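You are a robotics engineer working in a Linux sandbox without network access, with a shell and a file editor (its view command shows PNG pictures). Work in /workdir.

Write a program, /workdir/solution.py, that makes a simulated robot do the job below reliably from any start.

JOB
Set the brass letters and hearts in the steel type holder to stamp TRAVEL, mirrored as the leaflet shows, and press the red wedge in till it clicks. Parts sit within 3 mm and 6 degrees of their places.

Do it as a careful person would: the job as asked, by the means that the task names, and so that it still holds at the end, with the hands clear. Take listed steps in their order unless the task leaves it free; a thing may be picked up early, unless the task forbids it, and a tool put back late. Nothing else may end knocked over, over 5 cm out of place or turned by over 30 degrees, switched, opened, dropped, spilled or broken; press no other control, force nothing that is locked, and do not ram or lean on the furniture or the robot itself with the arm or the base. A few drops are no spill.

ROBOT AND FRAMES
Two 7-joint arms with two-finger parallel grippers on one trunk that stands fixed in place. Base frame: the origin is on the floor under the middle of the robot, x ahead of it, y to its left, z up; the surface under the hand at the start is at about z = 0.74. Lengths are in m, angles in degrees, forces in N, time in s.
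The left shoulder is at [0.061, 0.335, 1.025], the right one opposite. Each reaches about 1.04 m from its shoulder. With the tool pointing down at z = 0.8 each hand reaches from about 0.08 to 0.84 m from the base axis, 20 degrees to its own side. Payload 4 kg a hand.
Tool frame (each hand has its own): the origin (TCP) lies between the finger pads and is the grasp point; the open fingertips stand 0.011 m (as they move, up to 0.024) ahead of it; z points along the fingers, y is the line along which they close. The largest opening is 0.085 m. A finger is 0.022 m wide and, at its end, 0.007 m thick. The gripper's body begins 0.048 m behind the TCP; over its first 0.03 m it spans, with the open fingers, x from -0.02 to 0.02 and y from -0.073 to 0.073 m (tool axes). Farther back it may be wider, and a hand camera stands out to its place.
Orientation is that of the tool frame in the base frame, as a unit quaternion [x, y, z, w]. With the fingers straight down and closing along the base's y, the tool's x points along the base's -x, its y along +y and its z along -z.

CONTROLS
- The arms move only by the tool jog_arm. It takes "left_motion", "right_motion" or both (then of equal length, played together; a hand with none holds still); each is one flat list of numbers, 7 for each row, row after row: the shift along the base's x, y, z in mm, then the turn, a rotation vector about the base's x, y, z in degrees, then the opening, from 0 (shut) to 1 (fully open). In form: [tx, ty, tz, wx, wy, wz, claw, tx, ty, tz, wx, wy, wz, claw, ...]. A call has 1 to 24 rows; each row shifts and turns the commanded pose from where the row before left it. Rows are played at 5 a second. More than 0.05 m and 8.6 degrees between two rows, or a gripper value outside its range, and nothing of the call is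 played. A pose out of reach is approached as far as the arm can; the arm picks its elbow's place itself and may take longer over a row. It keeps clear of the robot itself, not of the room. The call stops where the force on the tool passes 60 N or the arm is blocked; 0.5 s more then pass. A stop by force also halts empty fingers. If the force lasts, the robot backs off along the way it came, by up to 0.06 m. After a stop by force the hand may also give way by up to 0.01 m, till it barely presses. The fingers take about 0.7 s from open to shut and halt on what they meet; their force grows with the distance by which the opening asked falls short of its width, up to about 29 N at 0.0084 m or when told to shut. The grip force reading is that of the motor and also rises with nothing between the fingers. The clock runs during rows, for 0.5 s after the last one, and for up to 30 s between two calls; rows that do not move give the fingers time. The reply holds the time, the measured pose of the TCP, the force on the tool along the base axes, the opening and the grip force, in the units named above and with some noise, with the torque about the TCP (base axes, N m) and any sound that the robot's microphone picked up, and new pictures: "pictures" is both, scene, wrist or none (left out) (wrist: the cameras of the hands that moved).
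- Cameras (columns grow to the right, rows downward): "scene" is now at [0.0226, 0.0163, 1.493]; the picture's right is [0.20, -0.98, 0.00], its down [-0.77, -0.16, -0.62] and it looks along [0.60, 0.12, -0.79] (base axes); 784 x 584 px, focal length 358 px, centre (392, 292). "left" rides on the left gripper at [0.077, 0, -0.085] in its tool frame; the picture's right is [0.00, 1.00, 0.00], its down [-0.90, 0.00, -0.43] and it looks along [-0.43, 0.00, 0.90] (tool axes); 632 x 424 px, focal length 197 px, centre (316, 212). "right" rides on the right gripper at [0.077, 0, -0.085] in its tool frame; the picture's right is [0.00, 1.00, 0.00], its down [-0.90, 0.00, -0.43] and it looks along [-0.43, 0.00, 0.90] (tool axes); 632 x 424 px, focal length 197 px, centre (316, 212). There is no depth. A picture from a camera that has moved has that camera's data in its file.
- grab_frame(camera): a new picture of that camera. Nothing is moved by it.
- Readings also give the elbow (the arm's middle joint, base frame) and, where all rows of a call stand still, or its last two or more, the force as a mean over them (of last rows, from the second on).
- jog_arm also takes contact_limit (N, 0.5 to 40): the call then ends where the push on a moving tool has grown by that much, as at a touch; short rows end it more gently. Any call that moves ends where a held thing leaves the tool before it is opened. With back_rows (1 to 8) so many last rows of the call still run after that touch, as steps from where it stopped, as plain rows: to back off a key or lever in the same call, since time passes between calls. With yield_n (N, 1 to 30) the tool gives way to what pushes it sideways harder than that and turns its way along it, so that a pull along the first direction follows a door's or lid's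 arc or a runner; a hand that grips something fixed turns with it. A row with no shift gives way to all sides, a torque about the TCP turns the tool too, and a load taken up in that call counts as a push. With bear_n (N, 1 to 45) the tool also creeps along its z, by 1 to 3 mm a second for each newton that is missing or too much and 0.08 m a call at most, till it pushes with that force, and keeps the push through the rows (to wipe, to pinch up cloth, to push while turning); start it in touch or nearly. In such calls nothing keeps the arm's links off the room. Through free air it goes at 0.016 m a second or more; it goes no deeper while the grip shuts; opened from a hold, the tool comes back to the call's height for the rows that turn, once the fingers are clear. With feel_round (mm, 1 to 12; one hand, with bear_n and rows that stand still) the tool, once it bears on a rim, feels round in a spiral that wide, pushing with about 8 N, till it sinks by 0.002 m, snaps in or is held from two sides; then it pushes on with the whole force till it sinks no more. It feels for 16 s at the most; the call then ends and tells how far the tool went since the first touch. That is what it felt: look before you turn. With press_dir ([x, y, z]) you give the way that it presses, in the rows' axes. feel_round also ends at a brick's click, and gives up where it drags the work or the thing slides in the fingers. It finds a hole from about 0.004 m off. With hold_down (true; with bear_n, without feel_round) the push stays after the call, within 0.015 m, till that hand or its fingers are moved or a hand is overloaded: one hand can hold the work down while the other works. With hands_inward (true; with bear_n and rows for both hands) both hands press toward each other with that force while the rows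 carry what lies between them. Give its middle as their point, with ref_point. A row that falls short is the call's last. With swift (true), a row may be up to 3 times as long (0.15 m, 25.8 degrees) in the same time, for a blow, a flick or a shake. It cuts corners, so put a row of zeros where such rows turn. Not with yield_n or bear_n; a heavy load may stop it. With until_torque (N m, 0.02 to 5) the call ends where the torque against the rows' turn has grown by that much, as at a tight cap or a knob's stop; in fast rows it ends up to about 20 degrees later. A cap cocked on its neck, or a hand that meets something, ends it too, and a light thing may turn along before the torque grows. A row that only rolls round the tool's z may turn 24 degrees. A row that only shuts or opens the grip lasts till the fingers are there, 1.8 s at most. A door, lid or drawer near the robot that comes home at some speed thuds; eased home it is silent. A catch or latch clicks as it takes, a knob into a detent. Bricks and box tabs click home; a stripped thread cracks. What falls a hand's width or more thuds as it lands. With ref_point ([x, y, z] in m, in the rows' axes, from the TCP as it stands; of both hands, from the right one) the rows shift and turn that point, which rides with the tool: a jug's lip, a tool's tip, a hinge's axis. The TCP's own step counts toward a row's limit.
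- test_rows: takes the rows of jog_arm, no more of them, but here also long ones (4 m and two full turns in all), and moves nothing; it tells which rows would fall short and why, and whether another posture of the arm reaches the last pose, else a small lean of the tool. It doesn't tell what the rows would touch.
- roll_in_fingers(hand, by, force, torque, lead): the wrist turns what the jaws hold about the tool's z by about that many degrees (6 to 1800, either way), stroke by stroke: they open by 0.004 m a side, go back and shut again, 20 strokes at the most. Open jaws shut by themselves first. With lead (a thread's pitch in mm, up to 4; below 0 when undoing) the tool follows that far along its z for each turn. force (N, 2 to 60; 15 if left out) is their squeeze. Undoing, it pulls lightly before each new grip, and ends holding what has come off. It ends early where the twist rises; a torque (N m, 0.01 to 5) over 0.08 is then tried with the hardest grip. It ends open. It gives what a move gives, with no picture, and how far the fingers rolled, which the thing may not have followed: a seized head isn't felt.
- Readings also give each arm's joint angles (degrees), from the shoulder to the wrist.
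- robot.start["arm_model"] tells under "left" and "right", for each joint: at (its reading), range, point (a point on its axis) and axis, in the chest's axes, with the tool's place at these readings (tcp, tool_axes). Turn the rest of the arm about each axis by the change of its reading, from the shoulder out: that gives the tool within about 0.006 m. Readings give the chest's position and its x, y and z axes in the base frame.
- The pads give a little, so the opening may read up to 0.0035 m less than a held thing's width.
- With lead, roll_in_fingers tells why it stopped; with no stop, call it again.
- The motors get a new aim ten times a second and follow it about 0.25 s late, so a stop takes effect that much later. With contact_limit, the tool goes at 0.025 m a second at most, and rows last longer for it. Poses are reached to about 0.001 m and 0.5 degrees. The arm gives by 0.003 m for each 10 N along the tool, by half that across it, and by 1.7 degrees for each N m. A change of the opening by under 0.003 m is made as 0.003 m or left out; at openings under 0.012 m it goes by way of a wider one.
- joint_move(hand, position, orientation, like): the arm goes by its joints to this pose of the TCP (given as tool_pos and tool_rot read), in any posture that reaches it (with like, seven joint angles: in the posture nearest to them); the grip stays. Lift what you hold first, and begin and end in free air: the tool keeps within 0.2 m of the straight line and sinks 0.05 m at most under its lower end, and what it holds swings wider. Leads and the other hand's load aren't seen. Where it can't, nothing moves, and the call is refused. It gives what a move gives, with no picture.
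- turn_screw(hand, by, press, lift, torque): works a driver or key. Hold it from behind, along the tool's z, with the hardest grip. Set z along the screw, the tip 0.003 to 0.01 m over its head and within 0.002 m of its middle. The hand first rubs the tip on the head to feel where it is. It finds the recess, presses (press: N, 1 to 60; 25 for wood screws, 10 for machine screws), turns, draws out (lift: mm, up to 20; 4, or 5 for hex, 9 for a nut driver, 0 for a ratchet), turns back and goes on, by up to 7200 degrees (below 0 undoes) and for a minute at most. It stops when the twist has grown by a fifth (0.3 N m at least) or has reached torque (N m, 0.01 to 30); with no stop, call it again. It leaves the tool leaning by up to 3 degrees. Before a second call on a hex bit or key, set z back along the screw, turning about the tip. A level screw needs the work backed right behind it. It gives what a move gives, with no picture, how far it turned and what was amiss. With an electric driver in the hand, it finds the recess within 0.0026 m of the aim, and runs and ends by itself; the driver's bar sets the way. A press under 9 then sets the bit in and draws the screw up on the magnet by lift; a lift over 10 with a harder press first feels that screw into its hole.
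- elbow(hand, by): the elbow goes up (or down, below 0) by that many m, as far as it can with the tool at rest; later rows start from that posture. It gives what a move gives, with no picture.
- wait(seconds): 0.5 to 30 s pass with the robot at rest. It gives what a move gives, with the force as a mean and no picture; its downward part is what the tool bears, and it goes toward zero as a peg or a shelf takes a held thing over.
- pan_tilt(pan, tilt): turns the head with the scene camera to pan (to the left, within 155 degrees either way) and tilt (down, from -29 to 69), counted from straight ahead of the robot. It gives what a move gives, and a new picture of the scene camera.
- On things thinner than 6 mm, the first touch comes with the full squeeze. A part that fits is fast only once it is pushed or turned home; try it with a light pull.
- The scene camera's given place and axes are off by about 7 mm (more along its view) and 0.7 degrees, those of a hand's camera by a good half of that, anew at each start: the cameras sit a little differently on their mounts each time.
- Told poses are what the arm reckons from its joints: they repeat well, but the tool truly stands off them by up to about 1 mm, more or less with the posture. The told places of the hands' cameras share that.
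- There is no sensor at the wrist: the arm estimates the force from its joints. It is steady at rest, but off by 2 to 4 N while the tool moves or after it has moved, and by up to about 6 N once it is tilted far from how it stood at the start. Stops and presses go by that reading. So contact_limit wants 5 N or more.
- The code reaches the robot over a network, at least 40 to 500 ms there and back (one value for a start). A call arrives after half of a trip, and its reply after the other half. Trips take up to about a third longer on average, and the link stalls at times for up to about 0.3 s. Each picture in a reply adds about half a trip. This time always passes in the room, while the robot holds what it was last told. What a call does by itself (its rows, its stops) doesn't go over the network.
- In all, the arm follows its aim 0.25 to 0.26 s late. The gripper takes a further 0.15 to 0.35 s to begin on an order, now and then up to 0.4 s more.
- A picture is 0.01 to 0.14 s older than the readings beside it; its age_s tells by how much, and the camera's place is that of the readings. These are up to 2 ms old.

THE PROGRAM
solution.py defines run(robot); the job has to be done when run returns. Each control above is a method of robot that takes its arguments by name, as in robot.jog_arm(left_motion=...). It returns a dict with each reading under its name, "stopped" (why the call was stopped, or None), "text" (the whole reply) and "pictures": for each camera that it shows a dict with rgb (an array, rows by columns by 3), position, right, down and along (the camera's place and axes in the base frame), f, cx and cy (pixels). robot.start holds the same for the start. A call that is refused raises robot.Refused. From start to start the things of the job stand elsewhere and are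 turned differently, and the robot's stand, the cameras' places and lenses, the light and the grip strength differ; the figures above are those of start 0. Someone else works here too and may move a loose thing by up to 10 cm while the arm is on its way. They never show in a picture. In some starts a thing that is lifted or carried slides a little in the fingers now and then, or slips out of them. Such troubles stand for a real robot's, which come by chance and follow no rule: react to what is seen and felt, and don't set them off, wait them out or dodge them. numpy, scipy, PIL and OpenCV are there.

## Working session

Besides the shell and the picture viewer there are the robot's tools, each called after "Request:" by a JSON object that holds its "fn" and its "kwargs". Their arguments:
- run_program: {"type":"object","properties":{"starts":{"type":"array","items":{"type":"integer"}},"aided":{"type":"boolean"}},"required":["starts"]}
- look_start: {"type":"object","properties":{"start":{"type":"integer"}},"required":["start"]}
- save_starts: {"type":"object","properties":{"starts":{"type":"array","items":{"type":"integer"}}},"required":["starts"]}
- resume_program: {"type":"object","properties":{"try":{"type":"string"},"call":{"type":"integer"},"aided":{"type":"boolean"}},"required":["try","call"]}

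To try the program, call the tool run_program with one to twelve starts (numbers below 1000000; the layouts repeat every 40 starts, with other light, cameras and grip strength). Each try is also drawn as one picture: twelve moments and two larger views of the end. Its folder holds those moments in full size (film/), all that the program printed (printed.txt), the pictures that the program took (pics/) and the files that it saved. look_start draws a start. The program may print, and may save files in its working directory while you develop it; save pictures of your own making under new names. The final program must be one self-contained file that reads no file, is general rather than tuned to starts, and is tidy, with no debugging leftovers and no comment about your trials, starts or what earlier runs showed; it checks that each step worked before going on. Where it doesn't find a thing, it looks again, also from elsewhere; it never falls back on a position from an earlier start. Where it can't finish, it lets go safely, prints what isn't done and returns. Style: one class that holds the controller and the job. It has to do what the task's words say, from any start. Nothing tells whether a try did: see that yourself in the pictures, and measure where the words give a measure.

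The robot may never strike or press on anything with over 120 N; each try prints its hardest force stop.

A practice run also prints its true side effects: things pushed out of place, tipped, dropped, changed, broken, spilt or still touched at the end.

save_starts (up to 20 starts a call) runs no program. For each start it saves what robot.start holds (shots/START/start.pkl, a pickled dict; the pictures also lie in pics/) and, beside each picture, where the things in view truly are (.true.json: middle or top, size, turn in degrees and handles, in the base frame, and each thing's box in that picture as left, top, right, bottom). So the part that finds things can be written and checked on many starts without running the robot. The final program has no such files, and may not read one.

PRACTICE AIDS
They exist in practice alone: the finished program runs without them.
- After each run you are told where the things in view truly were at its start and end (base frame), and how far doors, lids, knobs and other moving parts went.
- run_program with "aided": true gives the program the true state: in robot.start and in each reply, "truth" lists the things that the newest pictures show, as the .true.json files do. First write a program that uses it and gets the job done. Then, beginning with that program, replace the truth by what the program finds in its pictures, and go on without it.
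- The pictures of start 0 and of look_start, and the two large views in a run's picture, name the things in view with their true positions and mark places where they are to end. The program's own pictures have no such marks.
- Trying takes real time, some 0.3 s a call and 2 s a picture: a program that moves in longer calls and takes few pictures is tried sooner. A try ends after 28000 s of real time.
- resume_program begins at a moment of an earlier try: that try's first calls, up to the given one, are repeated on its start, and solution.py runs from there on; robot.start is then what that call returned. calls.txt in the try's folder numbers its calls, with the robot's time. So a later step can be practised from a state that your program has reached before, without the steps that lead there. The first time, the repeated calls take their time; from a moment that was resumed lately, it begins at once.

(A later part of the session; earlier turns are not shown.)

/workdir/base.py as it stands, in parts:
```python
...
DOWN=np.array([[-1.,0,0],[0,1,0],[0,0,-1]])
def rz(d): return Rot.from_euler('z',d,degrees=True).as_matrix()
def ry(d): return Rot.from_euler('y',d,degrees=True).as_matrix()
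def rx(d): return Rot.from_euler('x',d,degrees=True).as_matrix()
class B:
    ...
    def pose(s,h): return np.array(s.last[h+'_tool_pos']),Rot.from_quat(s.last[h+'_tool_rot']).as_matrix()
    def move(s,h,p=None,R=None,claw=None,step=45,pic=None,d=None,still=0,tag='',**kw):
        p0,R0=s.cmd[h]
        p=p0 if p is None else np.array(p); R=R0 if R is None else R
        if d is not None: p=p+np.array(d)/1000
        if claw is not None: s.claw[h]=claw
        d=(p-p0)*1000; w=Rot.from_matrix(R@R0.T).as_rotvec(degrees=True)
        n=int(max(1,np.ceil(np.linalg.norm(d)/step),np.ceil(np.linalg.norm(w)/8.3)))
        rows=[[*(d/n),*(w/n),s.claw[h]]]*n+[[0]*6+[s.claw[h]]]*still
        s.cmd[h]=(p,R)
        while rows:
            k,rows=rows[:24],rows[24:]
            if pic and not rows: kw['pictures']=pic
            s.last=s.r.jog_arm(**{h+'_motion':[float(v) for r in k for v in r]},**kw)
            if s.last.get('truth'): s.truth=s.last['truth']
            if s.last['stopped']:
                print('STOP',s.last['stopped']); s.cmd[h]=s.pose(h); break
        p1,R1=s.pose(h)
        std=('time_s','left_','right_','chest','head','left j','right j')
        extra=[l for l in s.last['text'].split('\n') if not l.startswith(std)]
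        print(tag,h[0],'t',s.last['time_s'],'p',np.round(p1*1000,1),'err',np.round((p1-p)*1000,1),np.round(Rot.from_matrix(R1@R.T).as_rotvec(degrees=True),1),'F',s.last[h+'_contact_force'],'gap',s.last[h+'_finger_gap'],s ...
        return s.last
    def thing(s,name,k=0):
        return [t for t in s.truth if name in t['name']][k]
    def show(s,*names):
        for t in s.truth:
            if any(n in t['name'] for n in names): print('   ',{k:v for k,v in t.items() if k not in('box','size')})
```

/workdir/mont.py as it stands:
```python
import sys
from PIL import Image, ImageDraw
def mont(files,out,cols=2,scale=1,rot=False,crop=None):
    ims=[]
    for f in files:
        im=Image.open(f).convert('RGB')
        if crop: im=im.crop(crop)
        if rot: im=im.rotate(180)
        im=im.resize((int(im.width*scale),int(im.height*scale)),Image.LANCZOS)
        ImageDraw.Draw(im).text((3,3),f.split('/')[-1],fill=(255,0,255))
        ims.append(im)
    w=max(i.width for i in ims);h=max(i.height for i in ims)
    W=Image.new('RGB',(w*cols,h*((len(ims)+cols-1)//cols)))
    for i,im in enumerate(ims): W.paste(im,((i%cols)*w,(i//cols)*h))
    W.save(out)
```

```bash
cd /workdir; cat > ex1.py <<'E'
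W={'heart':15,'l':17,'e':17,'v':20,'a':20,'r':18,'t':16}
def azi(b,h,p):
    S=np.array([.06,.335 if h=='left' else -.335]); d=np.array(p[:2])-S
    return np.degrees(np.arctan2(d[1],d[0])),np.linalg.norm(d)
def yaw_of(R): return np.degrees(np.arctan2(-R[1,0],-R[0,0]))
def wrap(a): return (a+180)%360-180
def j7(b,h,p,yaw):
    s=-1 if h=='left' else 1
    p0,R0=b.cmd[h]
    return wrap(b.last[h+'_joint angles'][6]+s*(yaw-yaw_of(R0)-azi(b,h,p)[0]+azi(b,h,p0)[0]))
def travel(b,h,p,yaw,**kw):
    s=-1 if h=='left' else 1
    p0,R0=b.cmd[h]; y0=yaw_of(R0)
    dy=s*(j7(b,h,p,yaw)-b.last[h+'_joint angles'][6])+azi(b,h,p)[0]-azi(b,h,p0)[0]
    if abs(dy)>170: b.move(h,(p0+p)/2,rz(y0+dy/2)@DOWN)
    return b.move(h,p,rz(yaw)@DOWN,**kw)
def settle(b,h):
    p=b.cmd[h][0].copy()
    for i in range(3):
        e=p-b.pose(h)[0]
        if np.abs(e).max()<.0003: break
        b.move(h,d=e*1000,tag='settle')
def park(b,h):
    b.move(h,d=[0,0,100]); travel(b,h,np.array([.35,.45 if h=='left' else -.45,1.0]),0 if h=='left' else -20)
def run(robot):
    b=B(robot)
    T=list(robot.start['truth'])
    hold=np.array(b.thing('holder')['centre'])
    park(b,'right');cur='left'
    edge=hold[1]+.039
    mid=hold[1]-.0385
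    edge=mid+.0775
    hearts=[t for t in T if 'brass heart' in t['name']]
    for k,n in enumerate(['heart','l','e','v','a','r','t','heart']):
        t=hearts.pop(0) if n=='heart' else [t for t in T if t['name']=='letter %s type'%n][0]
        c=np.array(t['centre']); w=W[n]/1000
        h='left' if azi(b,'left',c)[1]<.72 else 'right'
        if h!=cur: park(b,cur); cur=h
        print('=====',n,t)
        side=1 if abs(j7(b,h,c,t['yaw']+180))<150 else -1
        yaw=t['yaw']+(180 if side>0 else 0)
        ex=rz(t['yaw'])[:,0]
        off=.011-w/2+.001
        g=c+ex*off; g[2]=.74+.0115+.0235
        travel(b,h,g+[0,0,.04],yaw,claw=.034/.085,pic='wrist')
        b.move(h,g,step=10);
        b.move(h,claw=0,tag='grip',pic='wrist')
        b.move(h,d=[0,0,45],step=15,tag='lift',pic='wrist')
        slot=np.array([hold[0],edge-w/2-off-.003,g[2]+.009])
        travel(b,h,slot+[0,0,.03],90 if side>0 else -90,pic='wrist')
        b.move(h,slot+[0,0,.012],step=6); settle(b,h)
        b.move(h,d=[0,0,-11.5],step=2,contact_limit=8,tag='insert',pic='wrist')
        b.move(h,d=[0,3.5,0],step=1,still=2,tag='slide',pic='wrist')
        b.show('holder',t['name'])
        b.move(h,claw=.034/.085,tag='open')
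        b.move(h,d=[0,0,40],step=15,pic='wrist')
        b.show('holder',t['name'])
        hold2=b.thing('holder')['centre']
        edge+=hold2[1]-hold[1]-w; hold=np.array(hold2)
    b.move(cur,d=[0,0,30],pic='both')
    b.show('holder','letter','heart')
E
cat base.py ex1.py > solution.py
```

```text
(no output)
```

Request:
{"fn": "run_program", "kwargs": {"starts": [1], "aided": true}}

```text
start 1: the program ran to its end; ended at 246 s after 114 calls; force stops 0; side effects: none; picture: runs/006_start1/film.png
truly, at the start (base frame, m): brass heart middle [0.656, 0.037, 0.752], turned 90.0 degrees; letter l type middle [0.467, 0.117, 0.752], turned -168.0 degrees; letter e type middle [0.487, 0.043, 0.752], turned 145.0 degrees; letter v type middle [0.453, 0.307, 0.752], turned 18.0 degrees; letter a type middle [0.67, -0.129, 0.752], turned -113.0 degrees; letter r type middle [0.456, 0.268, 0.752], turned 89.0 degrees; letter t type middle [0.669, 0.115, 0.752], turned 109.0 degrees; brass heart middle [0.653, -0.065, 0.752], turned -34.0 degrees; locking wedge middle [0.724, 0.16, 0.748], turned -92.0 degrees; letter y type middle [0.667, 0.28, 0.752], turned -86.0 degrees; birthday candle middle [0.625, 0.54, 0.785], turned 180.0 degrees; letter p type middle [0.667, 0.16, 0.752], turned -88.0 degrees; heart figure middle [0.52, 0.55, 0.769], turned -90.0 degrees; corner post middle [0.55, -0.33, 0.798], turned -90.0 degrees; steel type holder middle [0.56, 0.118, 0.749], turned -90.0 degrees; birthday candle middle [0.625, 0.579, 0.785], turned 180.0 degrees
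truly, at the end (base frame, m): brass heart middle [0.56, 0.154, 0.76], turned -90.0 degrees; letter l type middle [0.559, 0.138, 0.76], turned -90.0 degrees; letter e type middle [0.56, 0.121, 0.76], turned -90.0 degrees; letter v type middle [0.559, 0.103, 0.76], turned -90.0 degrees; letter a type middle [0.56, 0.082, 0.76], turned -90.0 degrees; letter r type middle [0.56, 0.063, 0.76], turned -90.0 degrees; letter t type middle [0.559, 0.046, 0.76], turned -90.0 degrees; brass heart middle [0.559, 0.029, 0.76], turned -90.0 degrees; locking wedge middle [0.724, 0.16, 0.748], turned -92.0 degrees; steel type holder middle [0.56, 0.121, 0.749], turned -90.0 degrees; letter f type middle [0.655, -0.02, 0.752], turned -93.0 degrees; letter k type middle [0.555, -0.09, 0.752], turned -88.0 degrees; letter p type middle [0.667, 0.16, 0.752], turned -88.0 degrees; corner post middle [0.55, -0.39, 0.798], turned -90.0 degrees; letter y type middle [0.667, 0.28, 0.752], turned -86.0 degrees; leaflet middle [0.87, -0.029, 0.873], turned -90.0 degrees
6], 'yaw': -90.0, 'tilt': 0, 'foot_top_z': [0.748, 0.771]}
    {'name': 'brass heart', 'centre': [0.559, 0.03, 0.762], 'yaw': -90.0, 'tilt': 0, 'foot_top_z': [0.75, 0.774]}
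    {'name': 'steel type holder', 'centre': [0.56, 0.121, 0.749], 'yaw': -90.0, 'tilt': 0, 'foot_top_z': [0.74, 0.758]}
open l t 242.3 p [559.6  25.9 784.9] err [ 0.1  0.8 -0.5] [-0.1 -0.1  0. ] F [0.8, -0.1, 1.9] gap 0.0339 0.1 j7 37.2 
 l t 243.9 p [560.1  26.3 825.3] err [ 0.6  1.2 -0.1] [-0.1 -0.1  0.2] F [0.7, 0.6, 0.9] gap 0.0339 0.1 j7 38.6 
    {'name': 'brass heart', 'centre': [0.56, 0.154, 0.76], 'yaw': -90.0, 'tilt': 0, 'foot_top_z': [0.748, 0.771]}
    {'name': 'brass heart', 'centre': [0.559, 0.029, 0.76], 'yaw': -90.0, 'tilt': 0, 'foot_top_z': [0.748, 0.771]}
    {'name': 'steel type holder', 'centre': [0.56, 0.121, 0.749], 'yaw': -90.0, 'tilt': 0, 'foot_top_z': [0.74, 0.758]}
 l t 245.3 p [560.   26.2 854.7] err [ 0.5  1.1 -0.7] [-0.2  0.   0.2] F [0.2, 0.5, 1.2] gap 0.0339 0.1 j7 39.6 
    {'name': 'brass heart', 'centre': [0.56, 0.154, 0.76], 'yaw': -90.0, 'tilt': 0, 'foot_top_z': [0.748, 0.771]}
    {'name': 'letter l type', 'centre': [0.559, 0.138, 0.76], 'yaw': -90.0, 'tilt': 0, 'foot_top_z': [0.748, 0.771]}
    {'name': 'letter e type', 'centre': [0.56, 0.121, 0.76], 'yaw': -90.0, 'tilt': 0, 'foot_top_z': [0.748, 0.771]}
    {'name': 'letter v type', 'centre': [0.559, 0.103, 0.76], 'yaw': -90.0, 'tilt': 0, 'foot_top_z': [0.748, 0.771]}
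    {'name': 'letter a type', 'centre': [0.56, 0.082, 0.76], 'yaw': -90.0, 'tilt': 0, 'foot_top_z': [0.748, 0.771]}
    {'name': 'letter r type', 'centre': [0.56, 0.063, 0.76], 'yaw': -90.0, 'tilt': 0, 'foot_top_z': [0.748, 0.771]}
    {'name': 'letter t type', 'centre': [0.559, 0.046, 0.76], 'yaw': -90.0, 'tilt': 0, 'foot_top_z': [0.748, 0.771]}
    {'name': 'brass heart', 'centre': [0.559, 0.029, 0.76], 'yaw': -90.0, 'tilt': 0, 'foot_top_z': [0.748, 0.771]}
    {'name': 'steel type holder', 'centre': [0.56, 0.121, 0.749], 'yaw': -90.0, 'tilt': 0, 'foot_top_z': [0.74, 0.758]}
    {'name': 'letter f type', 'centre': [0.655, -0.02, 0.752], 'yaw': -93.0, 'tilt': 0, 'foot_top_z': [0.74, 0.763]}
    {'name': 'letter k type', 'centre': [0.555, -0.09, 0.752], 'yaw': -88.0, 'tilt': 0, 'foot_top_z': [0.74, 0.763]}
    {'name': 'letter p type', 'centre': [0.667, 0.16, 0.752], 'yaw': -88.0, 'tilt': 0, 'foot_top_z': [0.74, 0.763]}
    {'name': 'letter y type', 'centre': [0.667, 0.28, 0.752], 'yaw': -86.0, 'tilt': 0, 'foot_top_z': [0.74, 0.763]}
```

```bash
cd /workdir; grep -E "^(=====|grip|insert|slide|STOP|settle)" runs/006_start1/printed.txt | cut -c1-190 | head -50; ls runs/006_start1/pics | grep png | tr '\n' ' '
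```

```text
===== heart {'name': 'brass heart', 'centre': [0.656, 0.037, 0.752], 'size': [0.015, 0.022, 0.023], 'yaw': 90.0, 'tilt': 0, 'foot_top_z': [0.74, 0.763]}
grip l t 17.0 p [654.4  41.7 775.1] err [-1.6  0.2  0.1] [-0.1  0.2 -0.2] F [1.1, -0.5, 1.9] gap 0.0219 44.8 j7 -105.9 
settle l t 28.6 p [560.  141.8 795.8] err [-2.   0.8 -0.9] [-0.1 -0.1  0.1] F [0.3, 0.5, -0.1] gap 0.0219 44.3 j7 52.4 
insert l t 30.8 p [560.1 142.  784.9] err [-1.9  1.  -0.3] [-0.1 -0.1  0.2] F [1.4, 0.7, 0.1] gap 0.0219 44.4 j7 52.1 
slide l t 33.1 p [559.8 145.7 784.4] err [-2.2  1.2 -0.8] [-0.1 -0.1  0.2] F [1.7, 0.9, 0.6] gap 0.0219 44.3 j7 52.3 
===== l {'name': 'letter l type', 'centre': [0.467, 0.117, 0.752], 'size': [0.017, 0.022, 0.023], 'yaw': -168.0, 'tilt': 0, 'foot_top_z': [0.74, 0.763]}
grip l t 43.4 p [462.  117.5 774.8] err [-1.6  1.2 -0.2] [ 0.2 -0.1  0. ] F [0.7, 0.6, 1.9] gap 0.0219 45.1 j7 102.9 
settle l t 51.9 p [560.1 126.7 795.4] err [-2.3  1.3 -0.5] [ 0.1  0.2 -0.2] F [0.3, 0.0, -0.5] gap 0.0219 45.1 j7 51.6 
settle l t 53.1 p [560.2 128.  796.5] err [-2.1  2.3  0. ] [ 0.1  0.1 -0.2] F [0.5, -0.2, -0.6] gap 0.0219 44.2 j7 51.7 
settle l t 54.2 p [560.3 126.7 796. ] err [-1.8  2.   0. ] [ 0.1  0.1 -0.2] F [0.4, -0.3, -0.6] gap 0.0219 44.8 j7 51.7 
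insert l t 56.4 p [559.7 126.6 783.8] err [-2.4  1.9 -0.7] [ 0.1  0.2 -0.2] F [1.6, 0.3, 0.6] gap 0.0219 44.8 j7 51.3 
slide l t 58.7 p [559.9 129.8 784.3] err [-2.2  1.6 -0.2] [ 0.   0.2 -0.2] F [1.6, -1.1, 0.1] gap 0.0219 45.0 j7 51.5 
===== e {'name': 'letter e type', 'centre': [0.487, 0.043, 0.752], 'size': [0.017, 0.022, 0.023], 'yaw': 145.0, 'tilt': 0, 'foot_top_z': [0.74, 0.763]}
grip l t 68.7 p [482.   46.6 774.8] err [-2.1  1.6 -0.2] [ 0.   0.1 -0. ] F [1.6, 0.4, 1.4] gap 0.0219 45.2 j7 -5.1 
settle l t 78.0 p [560.1 110.6 795.4] err [-2.2  2.8 -1.5] [-0.1 -0.1 -0.1] F [1.5, 0.9, 0.3] gap 0.0219 45.0 j7 -95.8 
settle l t 79.2 p [559.9 109.5 796.7] err [-2.3  2.3 -0.8] [-0.1 -0.1 -0.1] F [1.3, 0.6, 0.0] gap 0.0219 44.9 j7 -95.9 
settle l t 80.4 p [559.8 109.8 796.4] err [-2.5  2.1 -0.4] [-0.1 -0.1 -0.1] F [1.1, 0.5, 0.0] gap 0.0219 44.4 j7 -95.8 
insert l t 82.5 p [560.  110.  784.8] err [-2.3  2.3 -0.5] [-0.1 -0.1 -0.1] F [1.2, 1.0, -0.2] gap 0.0219 44.6 j7 -95.5 
slide l t 84.9 p [559.8 112.3 785.2] err [-2.5  1.1 -0.1] [-0.2 -0.1 -0. ] F [1.5, -2.7, 0.2] gap 0.0219 44.7 j7 -95.1 
===== v {'name': 'letter v type', 'centre': [0.453, 0.307, 0.752], 'size': [0.02, 0.022, 0.023], 'yaw': 18.0, 'tilt': 0, 'foot_top_z': [0.74, 0.763]}
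grip l t 95.1 p [452.  309.5 774.7] err [-2.9  1.9 -0.3] [-0.1 -0.1  0.1] F [0.2, -0.3, 1.0] gap 0.0219 44.5 j7 -16.2 
settle l t 104.1 p [559.6  93.4 795.4] err [-2.7  2.5 -0.4] [0.1 0.2 0.2] F [-0.4, -0.2, -0.6] gap 0.0219 44.6 j7 48.4 
settle l t 105.2 p [560.   93.4 796.9] err [-2.7  2.9  0.5] [0.  0.2 0.3] F [-0.2, -0.2, -0.6] gap 0.0219 44.8 j7 48.5 
settle l t 106.3 p [560.   92.3 796.4] err [-2.7  2.2  0.9] [0.  0.2 0.3] F [-0.2, 0.2, -0.5] gap 0.0219 45.7 j7 48.4 
insert l t 108.6 p [560.5  92.3 785.1] err [-2.2  2.2  1.1] [0.  0.2 0.2] F [-0.1, 0.8, 1.0] gap 0.0219 44.8 j7 48.2 
slide l t 111.0 p [560.   96.2 785.3] err [-2.7  2.6  1.3] [0.  0.2 0.3] F [0.2, 1.4, 0.4] gap 0.0219 45.1 j7 48.3 
===== a {'name': 'letter a type', 'centre': [0.67, -0.129, 0.752], 'size': [0.02, 0.022, 0.023], 'yaw': -113.0, 'tilt': 0, 'foot_top_z': [0.74, 0.763]}
grip r t 137.7 p [ 670.2 -130.5  776.7] err [1.  0.3 1.7] [-0.1 -0.1 -0.1] F [-0.6, 1.2, 1.1] gap 0.0219 44.5 j7 -121.5 
settle r t 145.1 p [559.7  73.4 797.5] err [0.5 1.  2.3] [0. 0. 0.] F [0.5, 0.0, -1.8] gap 0.0219 44.4 j7 -121.4 
settle r t 146.2 p [560.2  72.1 795.2] err [0.7 0.1 1.5] [ 0.   0.  -0.2] F [0.6, 0.7, -1.5] gap 0.0219 45.3 j7 -121.2 
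settle r t 147.4 p [560.   73.3 796.3] err [0.7 0.4 1.8] [0. 0. 0.] F [0.4, 0.8, -1.6] gap 0.0219 44.7 j7 -121.3 
insert r t 149.5 p [560.   72.9 784.7] err [0.7 0.  1.7] [ 0.   0.  -0.2] F [0.3, -0.5, -1.6] gap 0.0219 44.0 j7 -121.2 
slide r t 151.9 p [560.   76.5 784.9] err [0.7 0.1 1.9] [0. 0. 0.] F [-0.2, -0.7, -1.5] gap 0.0219 45.2 j7 -121.5 
===== r {'name': 'letter r type', 'centre': [0.456, 0.268, 0.752], 'size': [0.018, 0.022, 0.023], 'yaw': 89.0, 'tilt': 0, 'foot_top_z': [0.74, 0.763]}
grip l t 167.8 p [452.3 273.8 774.3] err [-3.8  2.8 -0.7] [0.1 0.1 0. ] F [0.3, 0.5, 0.5] gap 0.0219 44.9 j7 -91.3 
settle l t 179.7 p [559.4  54.8 785.3] err [-5.2  1.1 -1.7] [-0.4  0.1 -0.2] F [0.1, -2.9, 1.0] gap 0.0219 44.1 j7 34.8 
settle l t 180.8 p [560.7  54.7 797.1] err [-4.5  2.8 -0.6] [-0.2  0.1  0.1] F [0.3, -1.1, 1.3] gap 0.0219 45.1 j7 35.2 
settle l t 182.0 p [559.4  53.8 795.1] err [-5.1  3.6 -1.5] [-0.1  0.1  0.1] F [0.1, 0.1, 0.5] gap 0.0219 44.7 j7 34.9 
insert l t 184.2 p [559.6  53.3 783.8] err [-4.9  3.1 -1.3] [-0.1  0.1  0.1] F [0.1, 0.1, 0.5] gap 0.0219 45.2 j7 34.5 
slide l t 186.5 p [559.1  54.8 784.5] err [-5.4  1.1 -0.6] [-0.2 -0.1 -0.1] F [0.7, -3.3, -0.3] gap 0.0219 44.6 j7 34.7 
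===== t {'name': 'letter t type', 'centre': [0.669, 0.115, 0.752], 'size': [0.016, 0.022, 0.023], 'yaw': 109.0, 'tilt': 0, 'foot_top_z': [0.74, 0.763]}
grip l t 195.5 p [662.5 122.3 774.1] err [-5.2  3.5 -0.9] [-0.1  0.1 -0.2] F [0.2, 0.2, 1.2] gap 0.0219 45.1 j7 33.5 
settle l t 205.7 p [559.1  32.5 787. ] err [-5.8 -0.7 -0.5] [-0.4 -0.2 -0.5] F [1.6, -4.4, 1.3] gap 0.0219 44.6 j7 -119.7 
settle l t 206.8 p [559.2  34.9 795.2] err [-6.6 -0.8 -1.3] [-0.5 -0.2 -0.5] F [0.6, -5.2, -1.7] gap 0.0219 44.3 j7 -119.4 
settle l t 207.9 p [559.6  35.  795.3] err [-7.  -0.8 -2. ] [-0.5 -0.  -0.2] F [-0.4, -4.9, -1.6] gap 0.0219 44.7 j7 -119.6 
STOP stopped in row 6 (left hand): the force on the tool changed by as much as was asked; the commanded pose now lies on the row's line, as far along as the tool got
insert l t 210.3 p [560.6  34.6 790.9] err [-6.  -1.2  5.1] [-0.5 -0.3 -0.2] F [0.1, -0.1, 0.4] gap 0.0219 44.6 j7 -119.6 ["stopped in row 6 (left hand): the force on the tool changed by as 
slide l t 212.6 p [560.7  35.  791. ] err [ 0.1 -3.1  0.1] [-0.3  0.  -0. ] F [-0.1, -3.7, -0.2] gap 0.0219 44.8 j7 -119.2 
===== heart {'name': 'brass heart', 'centre': [0.653, -0.065, 0.752], 'size': [0.015, 0.022, 0.023], 'yaw': -34.0, 'tilt': 0, 'foot_top_z': [0.74, 0.763]}
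grip l t 225.9 p [656.9 -66.5 774.3] err [ 0.2  1.  -0.7] [ 0.2 -0.1 -0.1] F [-0.2, 0.3, 0.8] gap 0.0219 44.9 j7 -4.0 
000_left.png 000_right.png 000_scene.png 005_left.png 008_left.png 009_left.png 012_left.png 016_left.png 017_left.png 020_left.png 021_left.png 024_left.png 025_left.png 027_left.png 033_left.png 035_left.png 037_left.png 039_left.png 041_left.png 043_left.png 044_left.png 051_left.png 052_left.png 055_left.png 056_left.png 059_left.png 060_left.png 061_left.png 067_left.png 069_left.png 071_left.png 079_right.png 081_right.png 083_right.png 084_right.png 090_right.png 091_right.png 094_right.png 097_left.png 100_left.png 101_left.png 104_left.png 109_left.png 111_left.png 113_left.png 114_left.png 116_left.png 118_left.png 119_left.png 125_left.png 126_left.png 128_left.png 129_left.png 132_left.png 133_left.png 134_left.png 140_left.png 141_left.png 143_left.png 144_left.png 144_scene.png 
```

```bash
cd /workdir; grep -v -E "^    " runs/006_start1/printed.txt | cut -c1-110 | sed -n '1,50p'
```

```text
 r t 1.4 p [ 425.7 -174.5 1167.6] err [ 0.3 -0.3 -0.6] [-0.  -0.1 -0. ] F [-0.3, 0.6, -0.4] gap 0.0852 0.1 j7 
 r t 4.4 p [ 349.9 -450.3  999.8] err [-0.1 -0.3 -0.2] [-0.1  0.  -0.1] F [0.5, 0.6, 0.1] gap 0.0852 0.1 j7 17
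===== heart {'name': 'brass heart', 'centre': [0.656, 0.037, 0.752], 'size': [0.015, 0.022, 0.023], 'yaw': 90.
 l t 8.7 p [596.7 180.5 908.3] err [-1.  -0.4 -0.1] [0.  0.1 0.1] F [0.2, 0.1, 0.4] gap 0.0852 0.2 j7 23.7 
 l t 13.1 p [654.6  41.5 814.5] err [-1.4  0.  -0.5] [0.  0.2 0.2] F [0.3, 0.8, 1.1] gap 0.0339 0.1 j7 -106.7 
 l t 15.2 p [654.5  41.8 774.5] err [-1.5  0.3 -0.5] [ 0.   0.3 -0.2] F [1.2, -0.6, 1.6] gap 0.0339 0.1 j7 -10
grip l t 17.0 p [654.4  41.7 775.1] err [-1.6  0.2  0.1] [-0.1  0.2 -0.2] F [1.1, -0.5, 1.9] gap 0.0219 44.8 j
lift l t 18.9 p [654.8  41.9 820.4] err [-1.2  0.4  0.4] [ 0.   0.2 -0.2] F [0.9, -1.0, -0.4] gap 0.0219 44.5 
 l t 22.4 p [606.1  92.9 817.2] err [-1.9  1.2  0.2] [-0.   0.3 -0. ] F [1.2, -0.2, -0.4] gap 0.0219 45.2 j7 -
 l t 25.6 p [558.4 143.2 814.1] err [-1.6  1.2  0.1] [-0.1 -0.1  0. ] F [2.2, -0.8, -0.5] gap 0.0219 44.8 j7 5
 l t 27.5 p [558.  143.  795.3] err [-2.   1.  -0.7] [-0.  -0.2  0.1] F [0.8, 0.2, -1.1] gap 0.0219 44.7 j7 52
settle l t 28.6 p [560.  141.8 795.8] err [-2.   0.8 -0.9] [-0.1 -0.1  0.1] F [0.3, 0.5, -0.1] gap 0.0219 44.3
insert l t 30.8 p [560.1 142.  784.9] err [-1.9  1.  -0.3] [-0.1 -0.1  0.2] F [1.4, 0.7, 0.1] gap 0.0219 44.4 
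slide l t 33.1 p [559.8 145.7 784.4] err [-2.2  1.2 -0.8] [-0.1 -0.1  0.2] F [1.7, 0.9, 0.6] gap 0.0219 44.3 j
open l t 34.8 p [559.8 145.6 784.5] err [-2.2  1.1 -0.7] [-0.1 -0.1  0.2] F [1.3, 0.8, 1.2] gap 0.0339 0.0 j7 
 l t 36.4 p [560.4 146.1 824.6] err [-1.6  1.6 -0.6] [-0.1 -0.1  0.2] F [0.4, 0.4, 0.7] gap 0.0339 0.0 j7 53.6
===== l {'name': 'letter l type', 'centre': [0.467, 0.117, 0.752], 'size': [0.017, 0.022, 0.023], 'yaw': -168.
 l t 39.5 p [461.6 117.8 814.2] err [-2.   1.5 -0.8] [0.2 0.1 0. ] F [0.8, 0.5, 0.8] gap 0.0339 0.0 j7 105.9 
 l t 41.7 p [461.3 117.5 774.6] err [-2.3  1.2 -0.4] [0.2 0.  0. ] F [0.6, 0.7, 1.7] gap 0.0339 0.1 j7 102.9 
grip l t 43.4 p [462.  117.5 774.8] err [-1.6  1.2 -0.2] [ 0.2 -0.1  0. ] F [0.7, 0.6, 1.9] gap 0.0219 45.1 j7
lift l t 45.5 p [462.1 117.6 820. ] err [-1.5  1.3  0. ] [ 0.2 -0.1  0. ] F [0.5, -0.3, -0.2] gap 0.0219 44.6 
 l t 48.6 p [558.  128.4 813.5] err [-2.   1.4 -0.5] [0.1 0.2 0.2] F [-0.9, -0.4, -0.5] gap 0.0219 45.2 j7 52.
 l t 50.8 p [557.6 128.6 796.1] err [-2.4  1.6  0.1] [ 0.1  0.1 -0.2] F [-0.3, 0.0, 0.6] gap 0.0219 45.0 j7 51
settle l t 51.9 p [560.1 126.7 795.4] err [-2.3  1.3 -0.5] [ 0.1  0.2 -0.2] F [0.3, 0.0, -0.5] gap 0.0219 45.1
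settle l t 53.1 p [560.2 128.  796.5] err [-2.1  2.3  0. ] [ 0.1  0.1 -0.2] F [0.5, -0.2, -0.6] gap 0.0219 44.
settle l t 54.2 p [560.3 126.7 796. ] err [-1.8  2.   0. ] [ 0.1  0.1 -0.2] F [0.4, -0.3, -0.6] gap 0.0219 44.
insert l t 56.4 p [559.7 126.6 783.8] err [-2.4  1.9 -0.7] [ 0.1  0.2 -0.2] F [1.6, 0.3, 0.6] gap 0.0219 44.8 
slide l t 58.7 p [559.9 129.8 784.3] err [-2.2  1.6 -0.2] [ 0.   0.2 -0.2] F [1.6, -1.1, 0.1] gap 0.0219 45.0 
open l t 60.6 p [559.9 129.8 784.4] err [-2.2  1.6 -0.1] [ 0.   0.2 -0.2] F [1.1, -0.3, 0.9] gap 0.0339 0.1 j7
 l t 62.2 p [559.9 130.2 825.5] err [-2.2  2.   1. ] [0. 0. 0.] F [0.4, 0.4, -0.2] gap 0.0339 0.0 j7 52.7 
===== e {'name': 'letter e type', 'centre': [0.487, 0.043, 0.752], 'size': [0.017, 0.022, 0.023], 'yaw': 145.0
 l t 64.8 p [482.4  46.2 814.9] err [-1.7  1.2 -0.1] [0.3 0.  0.2] F [0.1, 0.6, 0.0] gap 0.0339 0.1 j7 -4.9 
 l t 66.9 p [481.9  46.7 774.6] err [-2.2  1.7 -0.4] [ 0.   0.1 -0. ] F [1.7, 0.5, 1.3] gap 0.0339 0.0 j7 -5.1
grip l t 68.7 p [482.   46.6 774.8] err [-2.1  1.6 -0.2] [ 0.   0.1 -0. ] F [1.6, 0.4, 1.4] gap 0.0219 45.2 j7
lift l t 70.6 p [481.9  46.8 820.2] err [-2.2  1.8  0.2] [0.  0.1 0.1] F [1.1, -0.1, 0.9] gap 0.0219 44.8 j7 -
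 l t 75.0 p [557.5 112.2 813.2] err [-2.5  2.2 -0.8] [-0.1 -0.1  0.1] F [-0.3, -0.7, 1.0] gap 0.0219 44.5 j7 -
 l t 76.9 p [557.7 112.2 795.1] err [-2.3  2.2 -0.9] [-0.1 -0.1 -0.1] F [0.1, 0.1, 0.8] gap 0.0219 44.8 j7 -95
settle l t 78.0 p [560.1 110.6 795.4] err [-2.2  2.8 -1.5] [-0.1 -0.1 -0.1] F [1.5, 0.9, 0.3] gap 0.0219 45.0 
settle l t 79.2 p [559.9 109.5 796.7] err [-2.3  2.3 -0.8] [-0.1 -0.1 -0.1] F [1.3, 0.6, 0.0] gap 0.0219 44.9 
settle l t 80.4 p [559.8 109.8 796.4] err [-2.5  2.1 -0.4] [-0.1 -0.1 -0.1] F [1.1, 0.5, 0.0] gap 0.0219 44.4 
insert l t 82.5 p [560.  110.  784.8] err [-2.3  2.3 -0.5] [-0.1 -0.1 -0.1] F [1.2, 1.0, -0.2] gap 0.0219 44.6
slide l t 84.9 p [559.8 112.3 785.2] err [-2.5  1.1 -0.1] [-0.2 -0.1 -0. ] F [1.5, -2.7, 0.2] gap 0.0219 44.7 
open l t 86.7 p [559.6 113.5 785. ] err [-2.7  2.3 -0.3] [-0.2 -0.1 -0. ] F [1.0, -0.1, 0.7] gap 0.0339 0.0 j7
 l t 88.2 p [559.1 113.  824.8] err [-3.2  1.8 -0.5] [-0.3 -0.2 -0.2] F [0.3, 0.4, 1.1] gap 0.0339 0.1 j7 -96.
===== v {'name': 'letter v type', 'centre': [0.453, 0.307, 0.752], 'size': [0.02, 0.022, 0.023], 'yaw': 18.0, 
 l t 91.2 p [452.6 309.7 814.9] err [-2.3  2.1 -0.1] [-0.2 -0.1 -0.1] F [0.7, -0.9, 0.8] gap 0.0339 0.1 j7 -16
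 l t 93.4 p [452.  309.6 774.3] err [-2.9  2.  -0.7] [-0.1 -0.   0.1] F [0.2, -0.3, 0.8] gap 0.0339 0.1 j7 -16
grip l t 95.1 p [452.  309.5 774.7] err [-2.9  1.9 -0.3] [-0.1 -0.1  0.1] F [0.2, -0.3, 1.0] gap 0.0219 44.5 j
lift l t 97.0 p [452.5 309.4 819.9] err [-2.4  1.8 -0.1] [-0.1 -0.1  0.1] F [0.6, 0.1, -1.4] gap 0.0219 44.8 j
 l t 101.0 p [557.   95.3 813.7] err [-3.   2.3 -0.3] [0.1 0.2 0.2] F [-0.2, 1.4, -0.7] gap 0.0219 44.4 j7 48.
```

```bash
cd /workdir; python3 -c "
from mont import *
d='runs/006_start1/pics/'
mont([d+'%03d_left.png'%i for i in (37,39,43,44,59,61,67,144)],'tmp/a.png',4,1.9,True,(190,110,442,400))
"
```

```text
(no output)
```

View /workdir/tmp/a.png

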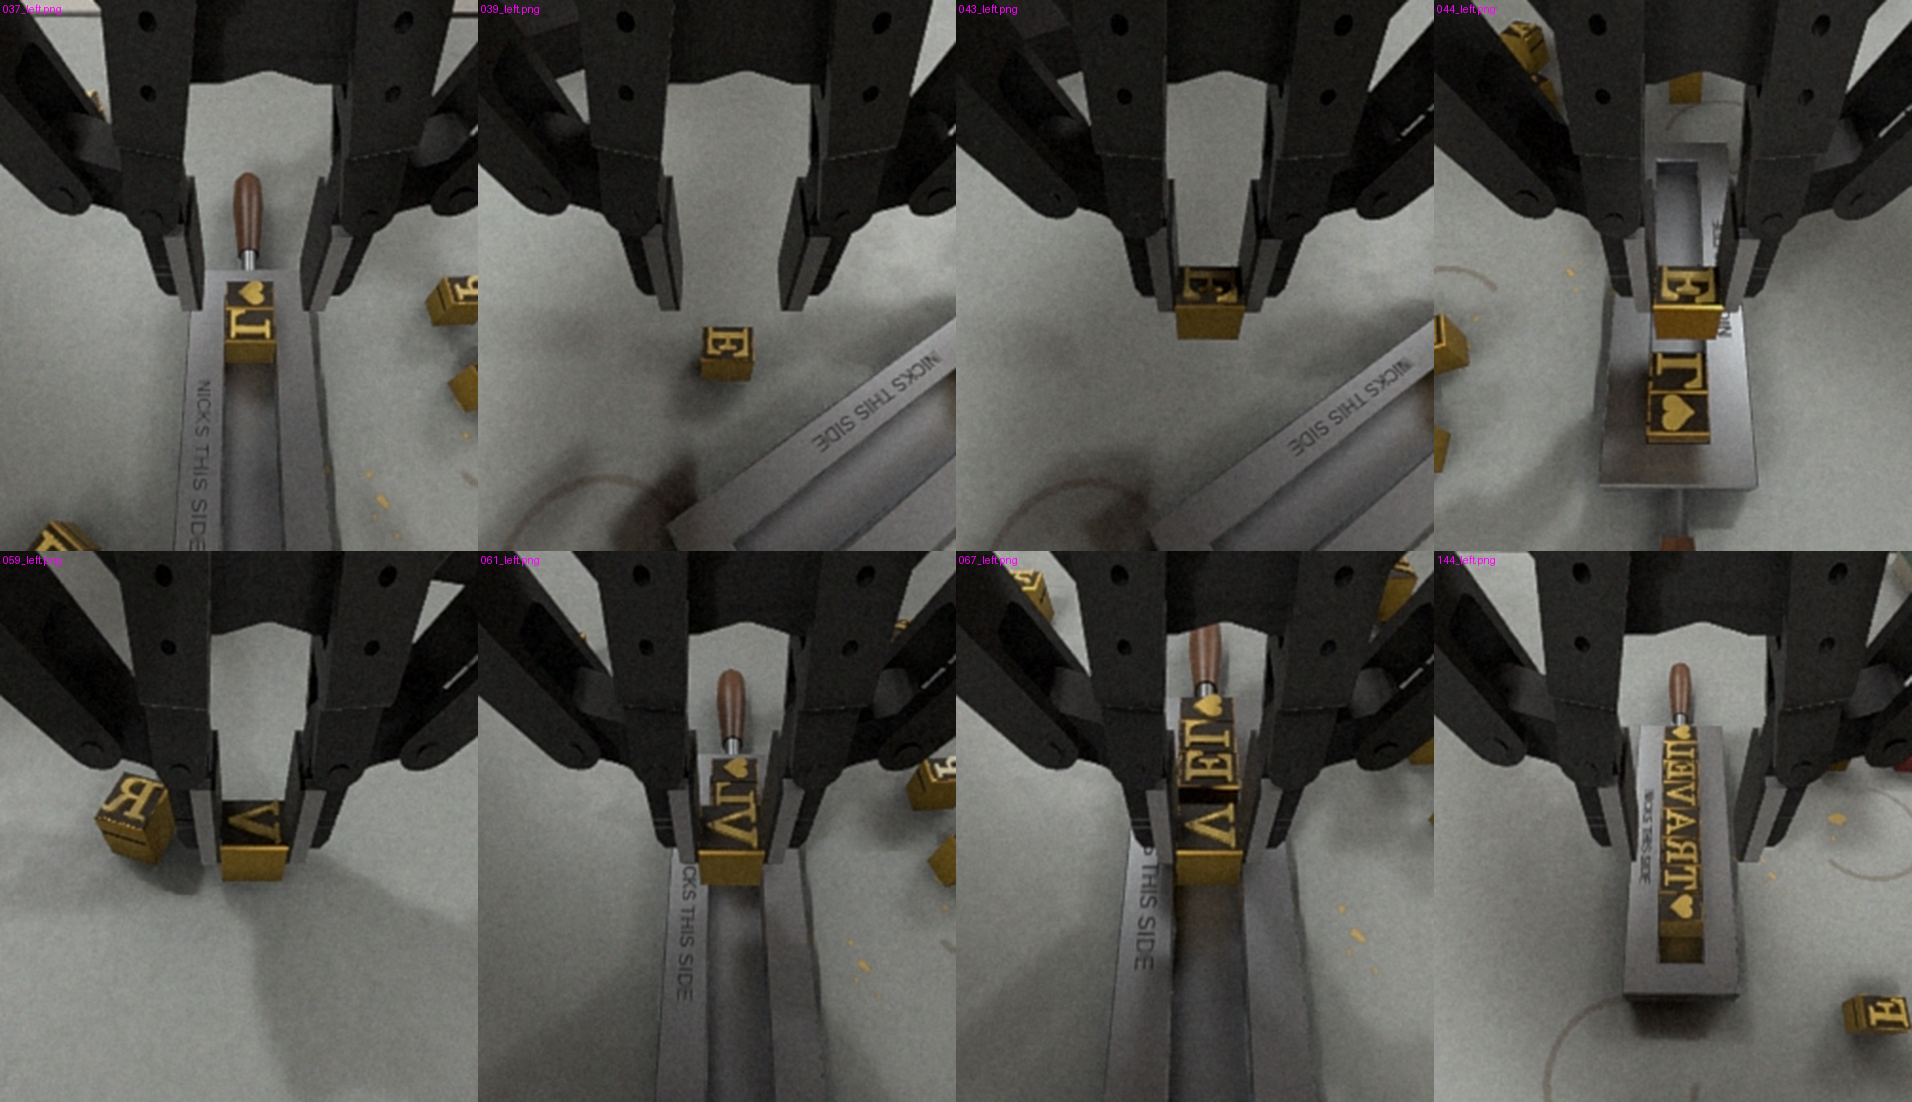

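```bash
cd /workdir; python3 - <<'E'
s=open('base.py').read()
s=s.replace("        p1,R1=s.pose(h)\n","        p1,R1=s.pose(h)\n        if np.linalg.norm(s.last[h+'_contact_force'])<3.2: s.cmd[h]=(s.cmd[h][0]+.5*(p1-s.cmd[h][0]),s.cmd[h][1])\n")
open('base.py','w').write(s)
s=open('ex1.py').read()
open('base2.py','w').write(s[:s.index('def run(')])
E
cat > ex2.py <<'E'
def run(robot):
    b=B(robot); L='left'
    c=np.array([.724,.16,.748])
    b.move(L,d=[0,0,40])
    R=rz(-2)@rx(-55)@rz(90)@DOWN
    print(R)
    tip=c+[0,0,.0035]+rz(-2)@[0,-.001,0]
    g=tip-.0235*R[:,2]
    b.move(L,g+[0,0,.06],R,claw=.036/.085,pic='both')
    b.move(L,g+[0,0,.02],R,pic='wrist')
    b.move(L,g,R,step=4,contact_limit=6,pic='wrist')
    b.move(L,claw=0,pic='wrist',tag='grip')
    b.move(L,d=[0,0,50],pic='wrist',step=15)
    rel=R.T@(c-g)
    R2=rx(35)@rz(90)@DOWN
    c2=np.array([.44,.10,.7505])
    g2=c2-R2@rel
    b.move(L,g2+[0,0,.05])
    b.move(L,g2+[0,0,.05],R2,pic='both')
    b.show('wedge')
    b.move(L,g2+[0,0,.008],step=15)
    b.move(L,g2-[0,0,.002],step=1.5,contact_limit=5,pic='wrist')
    b.show('wedge')
    b.move(L,claw=.036/.085,pic='wrist')
    b.move(L,d=[0,-20,15],pic='wrist',step=10)
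    b.move(L,d=[0,20,0],pic='wrist',step=10)
    b.move(L,d=[0,0,30],claw=1,step=10)
    b.show('wedge')
    for yaw in (0,45):
        R3=rz(yaw)@ry(-35)@DOWN
        b.move(L,c2+[0,0,.08],R3)
        b.move(L,c2+[0,0,.014]+rz(yaw)@[.025,0,0],R3,pic='wrist',step=15,contact_limit=6)
        b.move(L,c2+[0,0,.08],R3)
    b.move(L,c2+[0,0,.08],rz(90)@DOWN,pic='wrist')
    b.show('wedge','holder','heart')
E
cat base.py base2.py ex2.py > solution.py
```

```text
(no output)
```

Request:
{"fn": "resume_program", "kwargs": {"try": "runs/006_start1", "call": 114, "aided": true}}

```text
start 1: the program ran to its end; ended at 297 s after 21 calls; force stops 0; side effects: none; picture: runs/007_start1/film.png
truly, at the start (base frame, m): brass heart middle [0.656, 0.037, 0.752], turned 90.0 degrees; letter l type middle [0.467, 0.117, 0.752], turned -168.0 degrees; letter e type middle [0.487, 0.043, 0.752], turned 145.0 degrees; letter v type middle [0.453, 0.307, 0.752], turned 18.0 degrees; letter a type middle [0.67, -0.129, 0.752], turned -113.0 degrees; letter r type middle [0.456, 0.268, 0.752], turned 89.0 degrees; letter t type middle [0.669, 0.115, 0.752], turned 109.0 degrees; brass heart middle [0.653, -0.065, 0.752], turned -34.0 degrees; locking wedge middle [0.724, 0.16, 0.748], turned -92.0 degrees; letter y type middle [0.667, 0.28, 0.752], turned -86.0 degrees; birthday candle middle [0.625, 0.54, 0.785], turned 180.0 degrees; letter p type middle [0.667, 0.16, 0.752], turned -88.0 degrees; heart figure middle [0.52, 0.55, 0.769], turned -90.0 degrees; corner post middle [0.55, -0.33, 0.798], turned -90.0 degrees; steel type holder middle [0.56, 0.118, 0.749], turned -90.0 degrees; birthday candle middle [0.625, 0.579, 0.785], turned 180.0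 degrees
truly, at the end (base frame, m): brass heart middle [0.56, 0.154, 0.76], turned -90.0 degrees; letter l type middle [0.559, 0.138, 0.76], turned -90.0 degrees; letter e type middle [0.56, 0.121, 0.76], turned -90.0 degrees; letter v type middle [0.559, 0.103, 0.76], turned -90.0 degrees; letter a type middle [0.56, 0.082, 0.76], turned -90.0 degrees; letter r type middle [0.56, 0.063, 0.76], turned -90.0 degrees; letter t type middle [0.559, 0.046, 0.76], turned -90.0 degrees; brass heart middle [0.559, 0.029, 0.76], turned -90.0 degrees; locking wedge middle [0.441, 0.099, 0.75], turned -90.0 degrees; steel type holder middle [0.56, 0.121, 0.749], turned -90.0 degrees; letter k type middle [0.555, -0.09, 0.752], turned -88.0 degrees; letter p type middle [0.667, 0.16, 0.752], turned -88.0 degrees; letter f type middle [0.655, -0.02, 0.752], turned -93.0 degrees; corner post middle [0.55, -0.39, 0.798], turned -90.0 degrees; letter y type middle [0.667, 0.28, 0.752], turned -86.0 degrees; corner post middle [0.55, -0.33, 0.798], turned -90.0 degrees
3 818.5] err [-0.6  0.3 -0.3] [ 0.3 -0.3 -0. ] F [1.1, -0.3, 0.9] gap 0.0219 44.8 j7 84.9 
 l t 263.5 p [439.6  83.7 817.6] err [-0.4  0.7 -1.2] [ 0.2  0.  -0.2] F [2.0, 0.1, 0.3] gap 0.0219 44.3 j7 26.8 
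    {'name': 'locking wedge', 'centre': [0.44, 0.1, 0.799], 'yaw': -90.0, 'tilt': 0, 'foot_top_z': [0.788, 0.809]}
 l t 266.2 p [439.6  82.5 777.1] err [-0.4 -0.5  0.3] [ 0.2  0.  -0.2] F [2.1, 0.0, 0.3] gap 0.0219 44.4 j7 25.0 
 l t 268.6 p [440.6  82.7 769. ] err [ 0.6 -0.3  2.2] [ 0.3 -0.1 -0.1] F [1.7, 0.5, 3.8] gap 0.0219 44.8 j7 24.7 
    {'name': 'locking wedge', 'centre': [0.441, 0.099, 0.751], 'yaw': -90.0, 'tilt': 0, 'foot_top_z': [0.74, 0.761]}
 l t 270.3 p [440.6  82.7 767.1] err [ 0.6 -0.3  0.3] [ 0.3 -0.1 -0.1] F [1.9, 0.5, 0.7] gap 0.0357 0.2 j7 24.6 
 l t 272.1 p [440.3  63.1 782. ] err [0.  0.2 0.1] [ 0.3 -0.1 -0.1] F [2.4, 0.2, 0.5] gap 0.0357 0.1 j7 25.3 
 l t 273.8 p [440.4  82.9 781.7] err [ 0.1 -0.1 -0.3] [ 0.2 -0.   0. ] F [2.2, -0.3, 0.1] gap 0.0357 0.0 j7 25.2 
 l t 275.9 p [440.2  83.1 812.1] err [-0.2  0.2  0.3] [ 0.3 -0.1 -0.1] F [2.2, -0.5, -0.1] gap 0.0852 0.0 j7 26.5 
    {'name': 'locking wedge', 'centre': [0.441, 0.099, 0.75], 'yaw': -90.0, 'tilt': 0, 'foot_top_z': [0.74, 0.761]}
 l t 279.2 p [439.6  99.2 831.5] err [-0.4 -0.8  1. ] [ 0.  -0.2 -0.1] F [-2.0, -1.2, 2.6] gap 0.0852 0.0 j7 31.4 
 l t 282.9 p [465.7  99.1 764.6] err [ 0.7 -0.9  0.1] [ 0.1 -0.2 -0.1] F [-2.0, -1.1, 3.3] gap 0.0852 0.1 j7 17.5 
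 l t 285.3 p [440.3  99.9 830.3] err [ 0.3 -0.1 -0.2] [ 0.1 -0.2 -0.1] F [-1.5, -1.3, 2.4] gap 0.0852 0.1 j7 31.5 
 l t 287.4 p [440.9  99.7 829.9] err [ 0.9 -0.3 -0.6] [ 0.2 -0.2 -0.4] F [0.0, -0.5, 2.1] gap 0.0852 0.1 j7 39.0 
 l t 291.4 p [457.4 117.9 764.5] err [-0.3  0.2  0. ] [ 0.1 -0.2 -0.2] F [0.1, -0.4, 1.7] gap 0.0852 0.0 j7 31.5 
 l t 293.2 p [439.5  99.5 831.5] err [-0.5 -0.5  1. ] [ 0.  -0.1 -0.4] F [-0.8, -0.9, 1.7] gap 0.0852 0.0 j7 38.9 
 l t 296.4 p [439.1 100.  829.5] err [-0.9  0.  -1. ] [ 0.2 -0.  -0.2] F [-0.2, 1.0, 2.1] gap 0.0852 0.0 j7 42.8 
    {'name': 'brass heart', 'centre': [0.56, 0.154, 0.76], 'yaw': -90.0, 'tilt': 0, 'foot_top_z': [0.748, 0.771]}
    {'name': 'brass heart', 'centre': [0.559, 0.029, 0.76], 'yaw': -90.0, 'tilt': 0, 'foot_top_z': [0.748, 0.771]}
    {'name': 'locking wedge', 'centre': [0.441, 0.099, 0.75], 'yaw': -90.0, 'tilt': 0, 'foot_top_z': [0.74, 0.761]}
    {'name': 'steel type holder', 'centre': [0.56, 0.121, 0.749], 'yaw': -90.0, 'tilt': 0, 'foot_top_z': [0.74, 0.758]}
```

```bash
cd /workdir; ls runs/007_start1/pics | grep png | tr '\n' ' '; python3 -c "
from mont import *
import glob
f=sorted(glob.glob('runs/007_start1/pics/*_left.png'))
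mont(f[-12:],'tmp/a.png',4,3.2,True,(246,170,386,300))
"
```

```text
145_left.png 145_scene.png 147_left.png 147_scene.png 148_left.png 149_left.png 150_left.png 151_left.png 153_left.png 153_scene.png 155_left.png 156_left.png 157_left.png 158_left.png 162_left.png 165_left.png 167_left.png 
```

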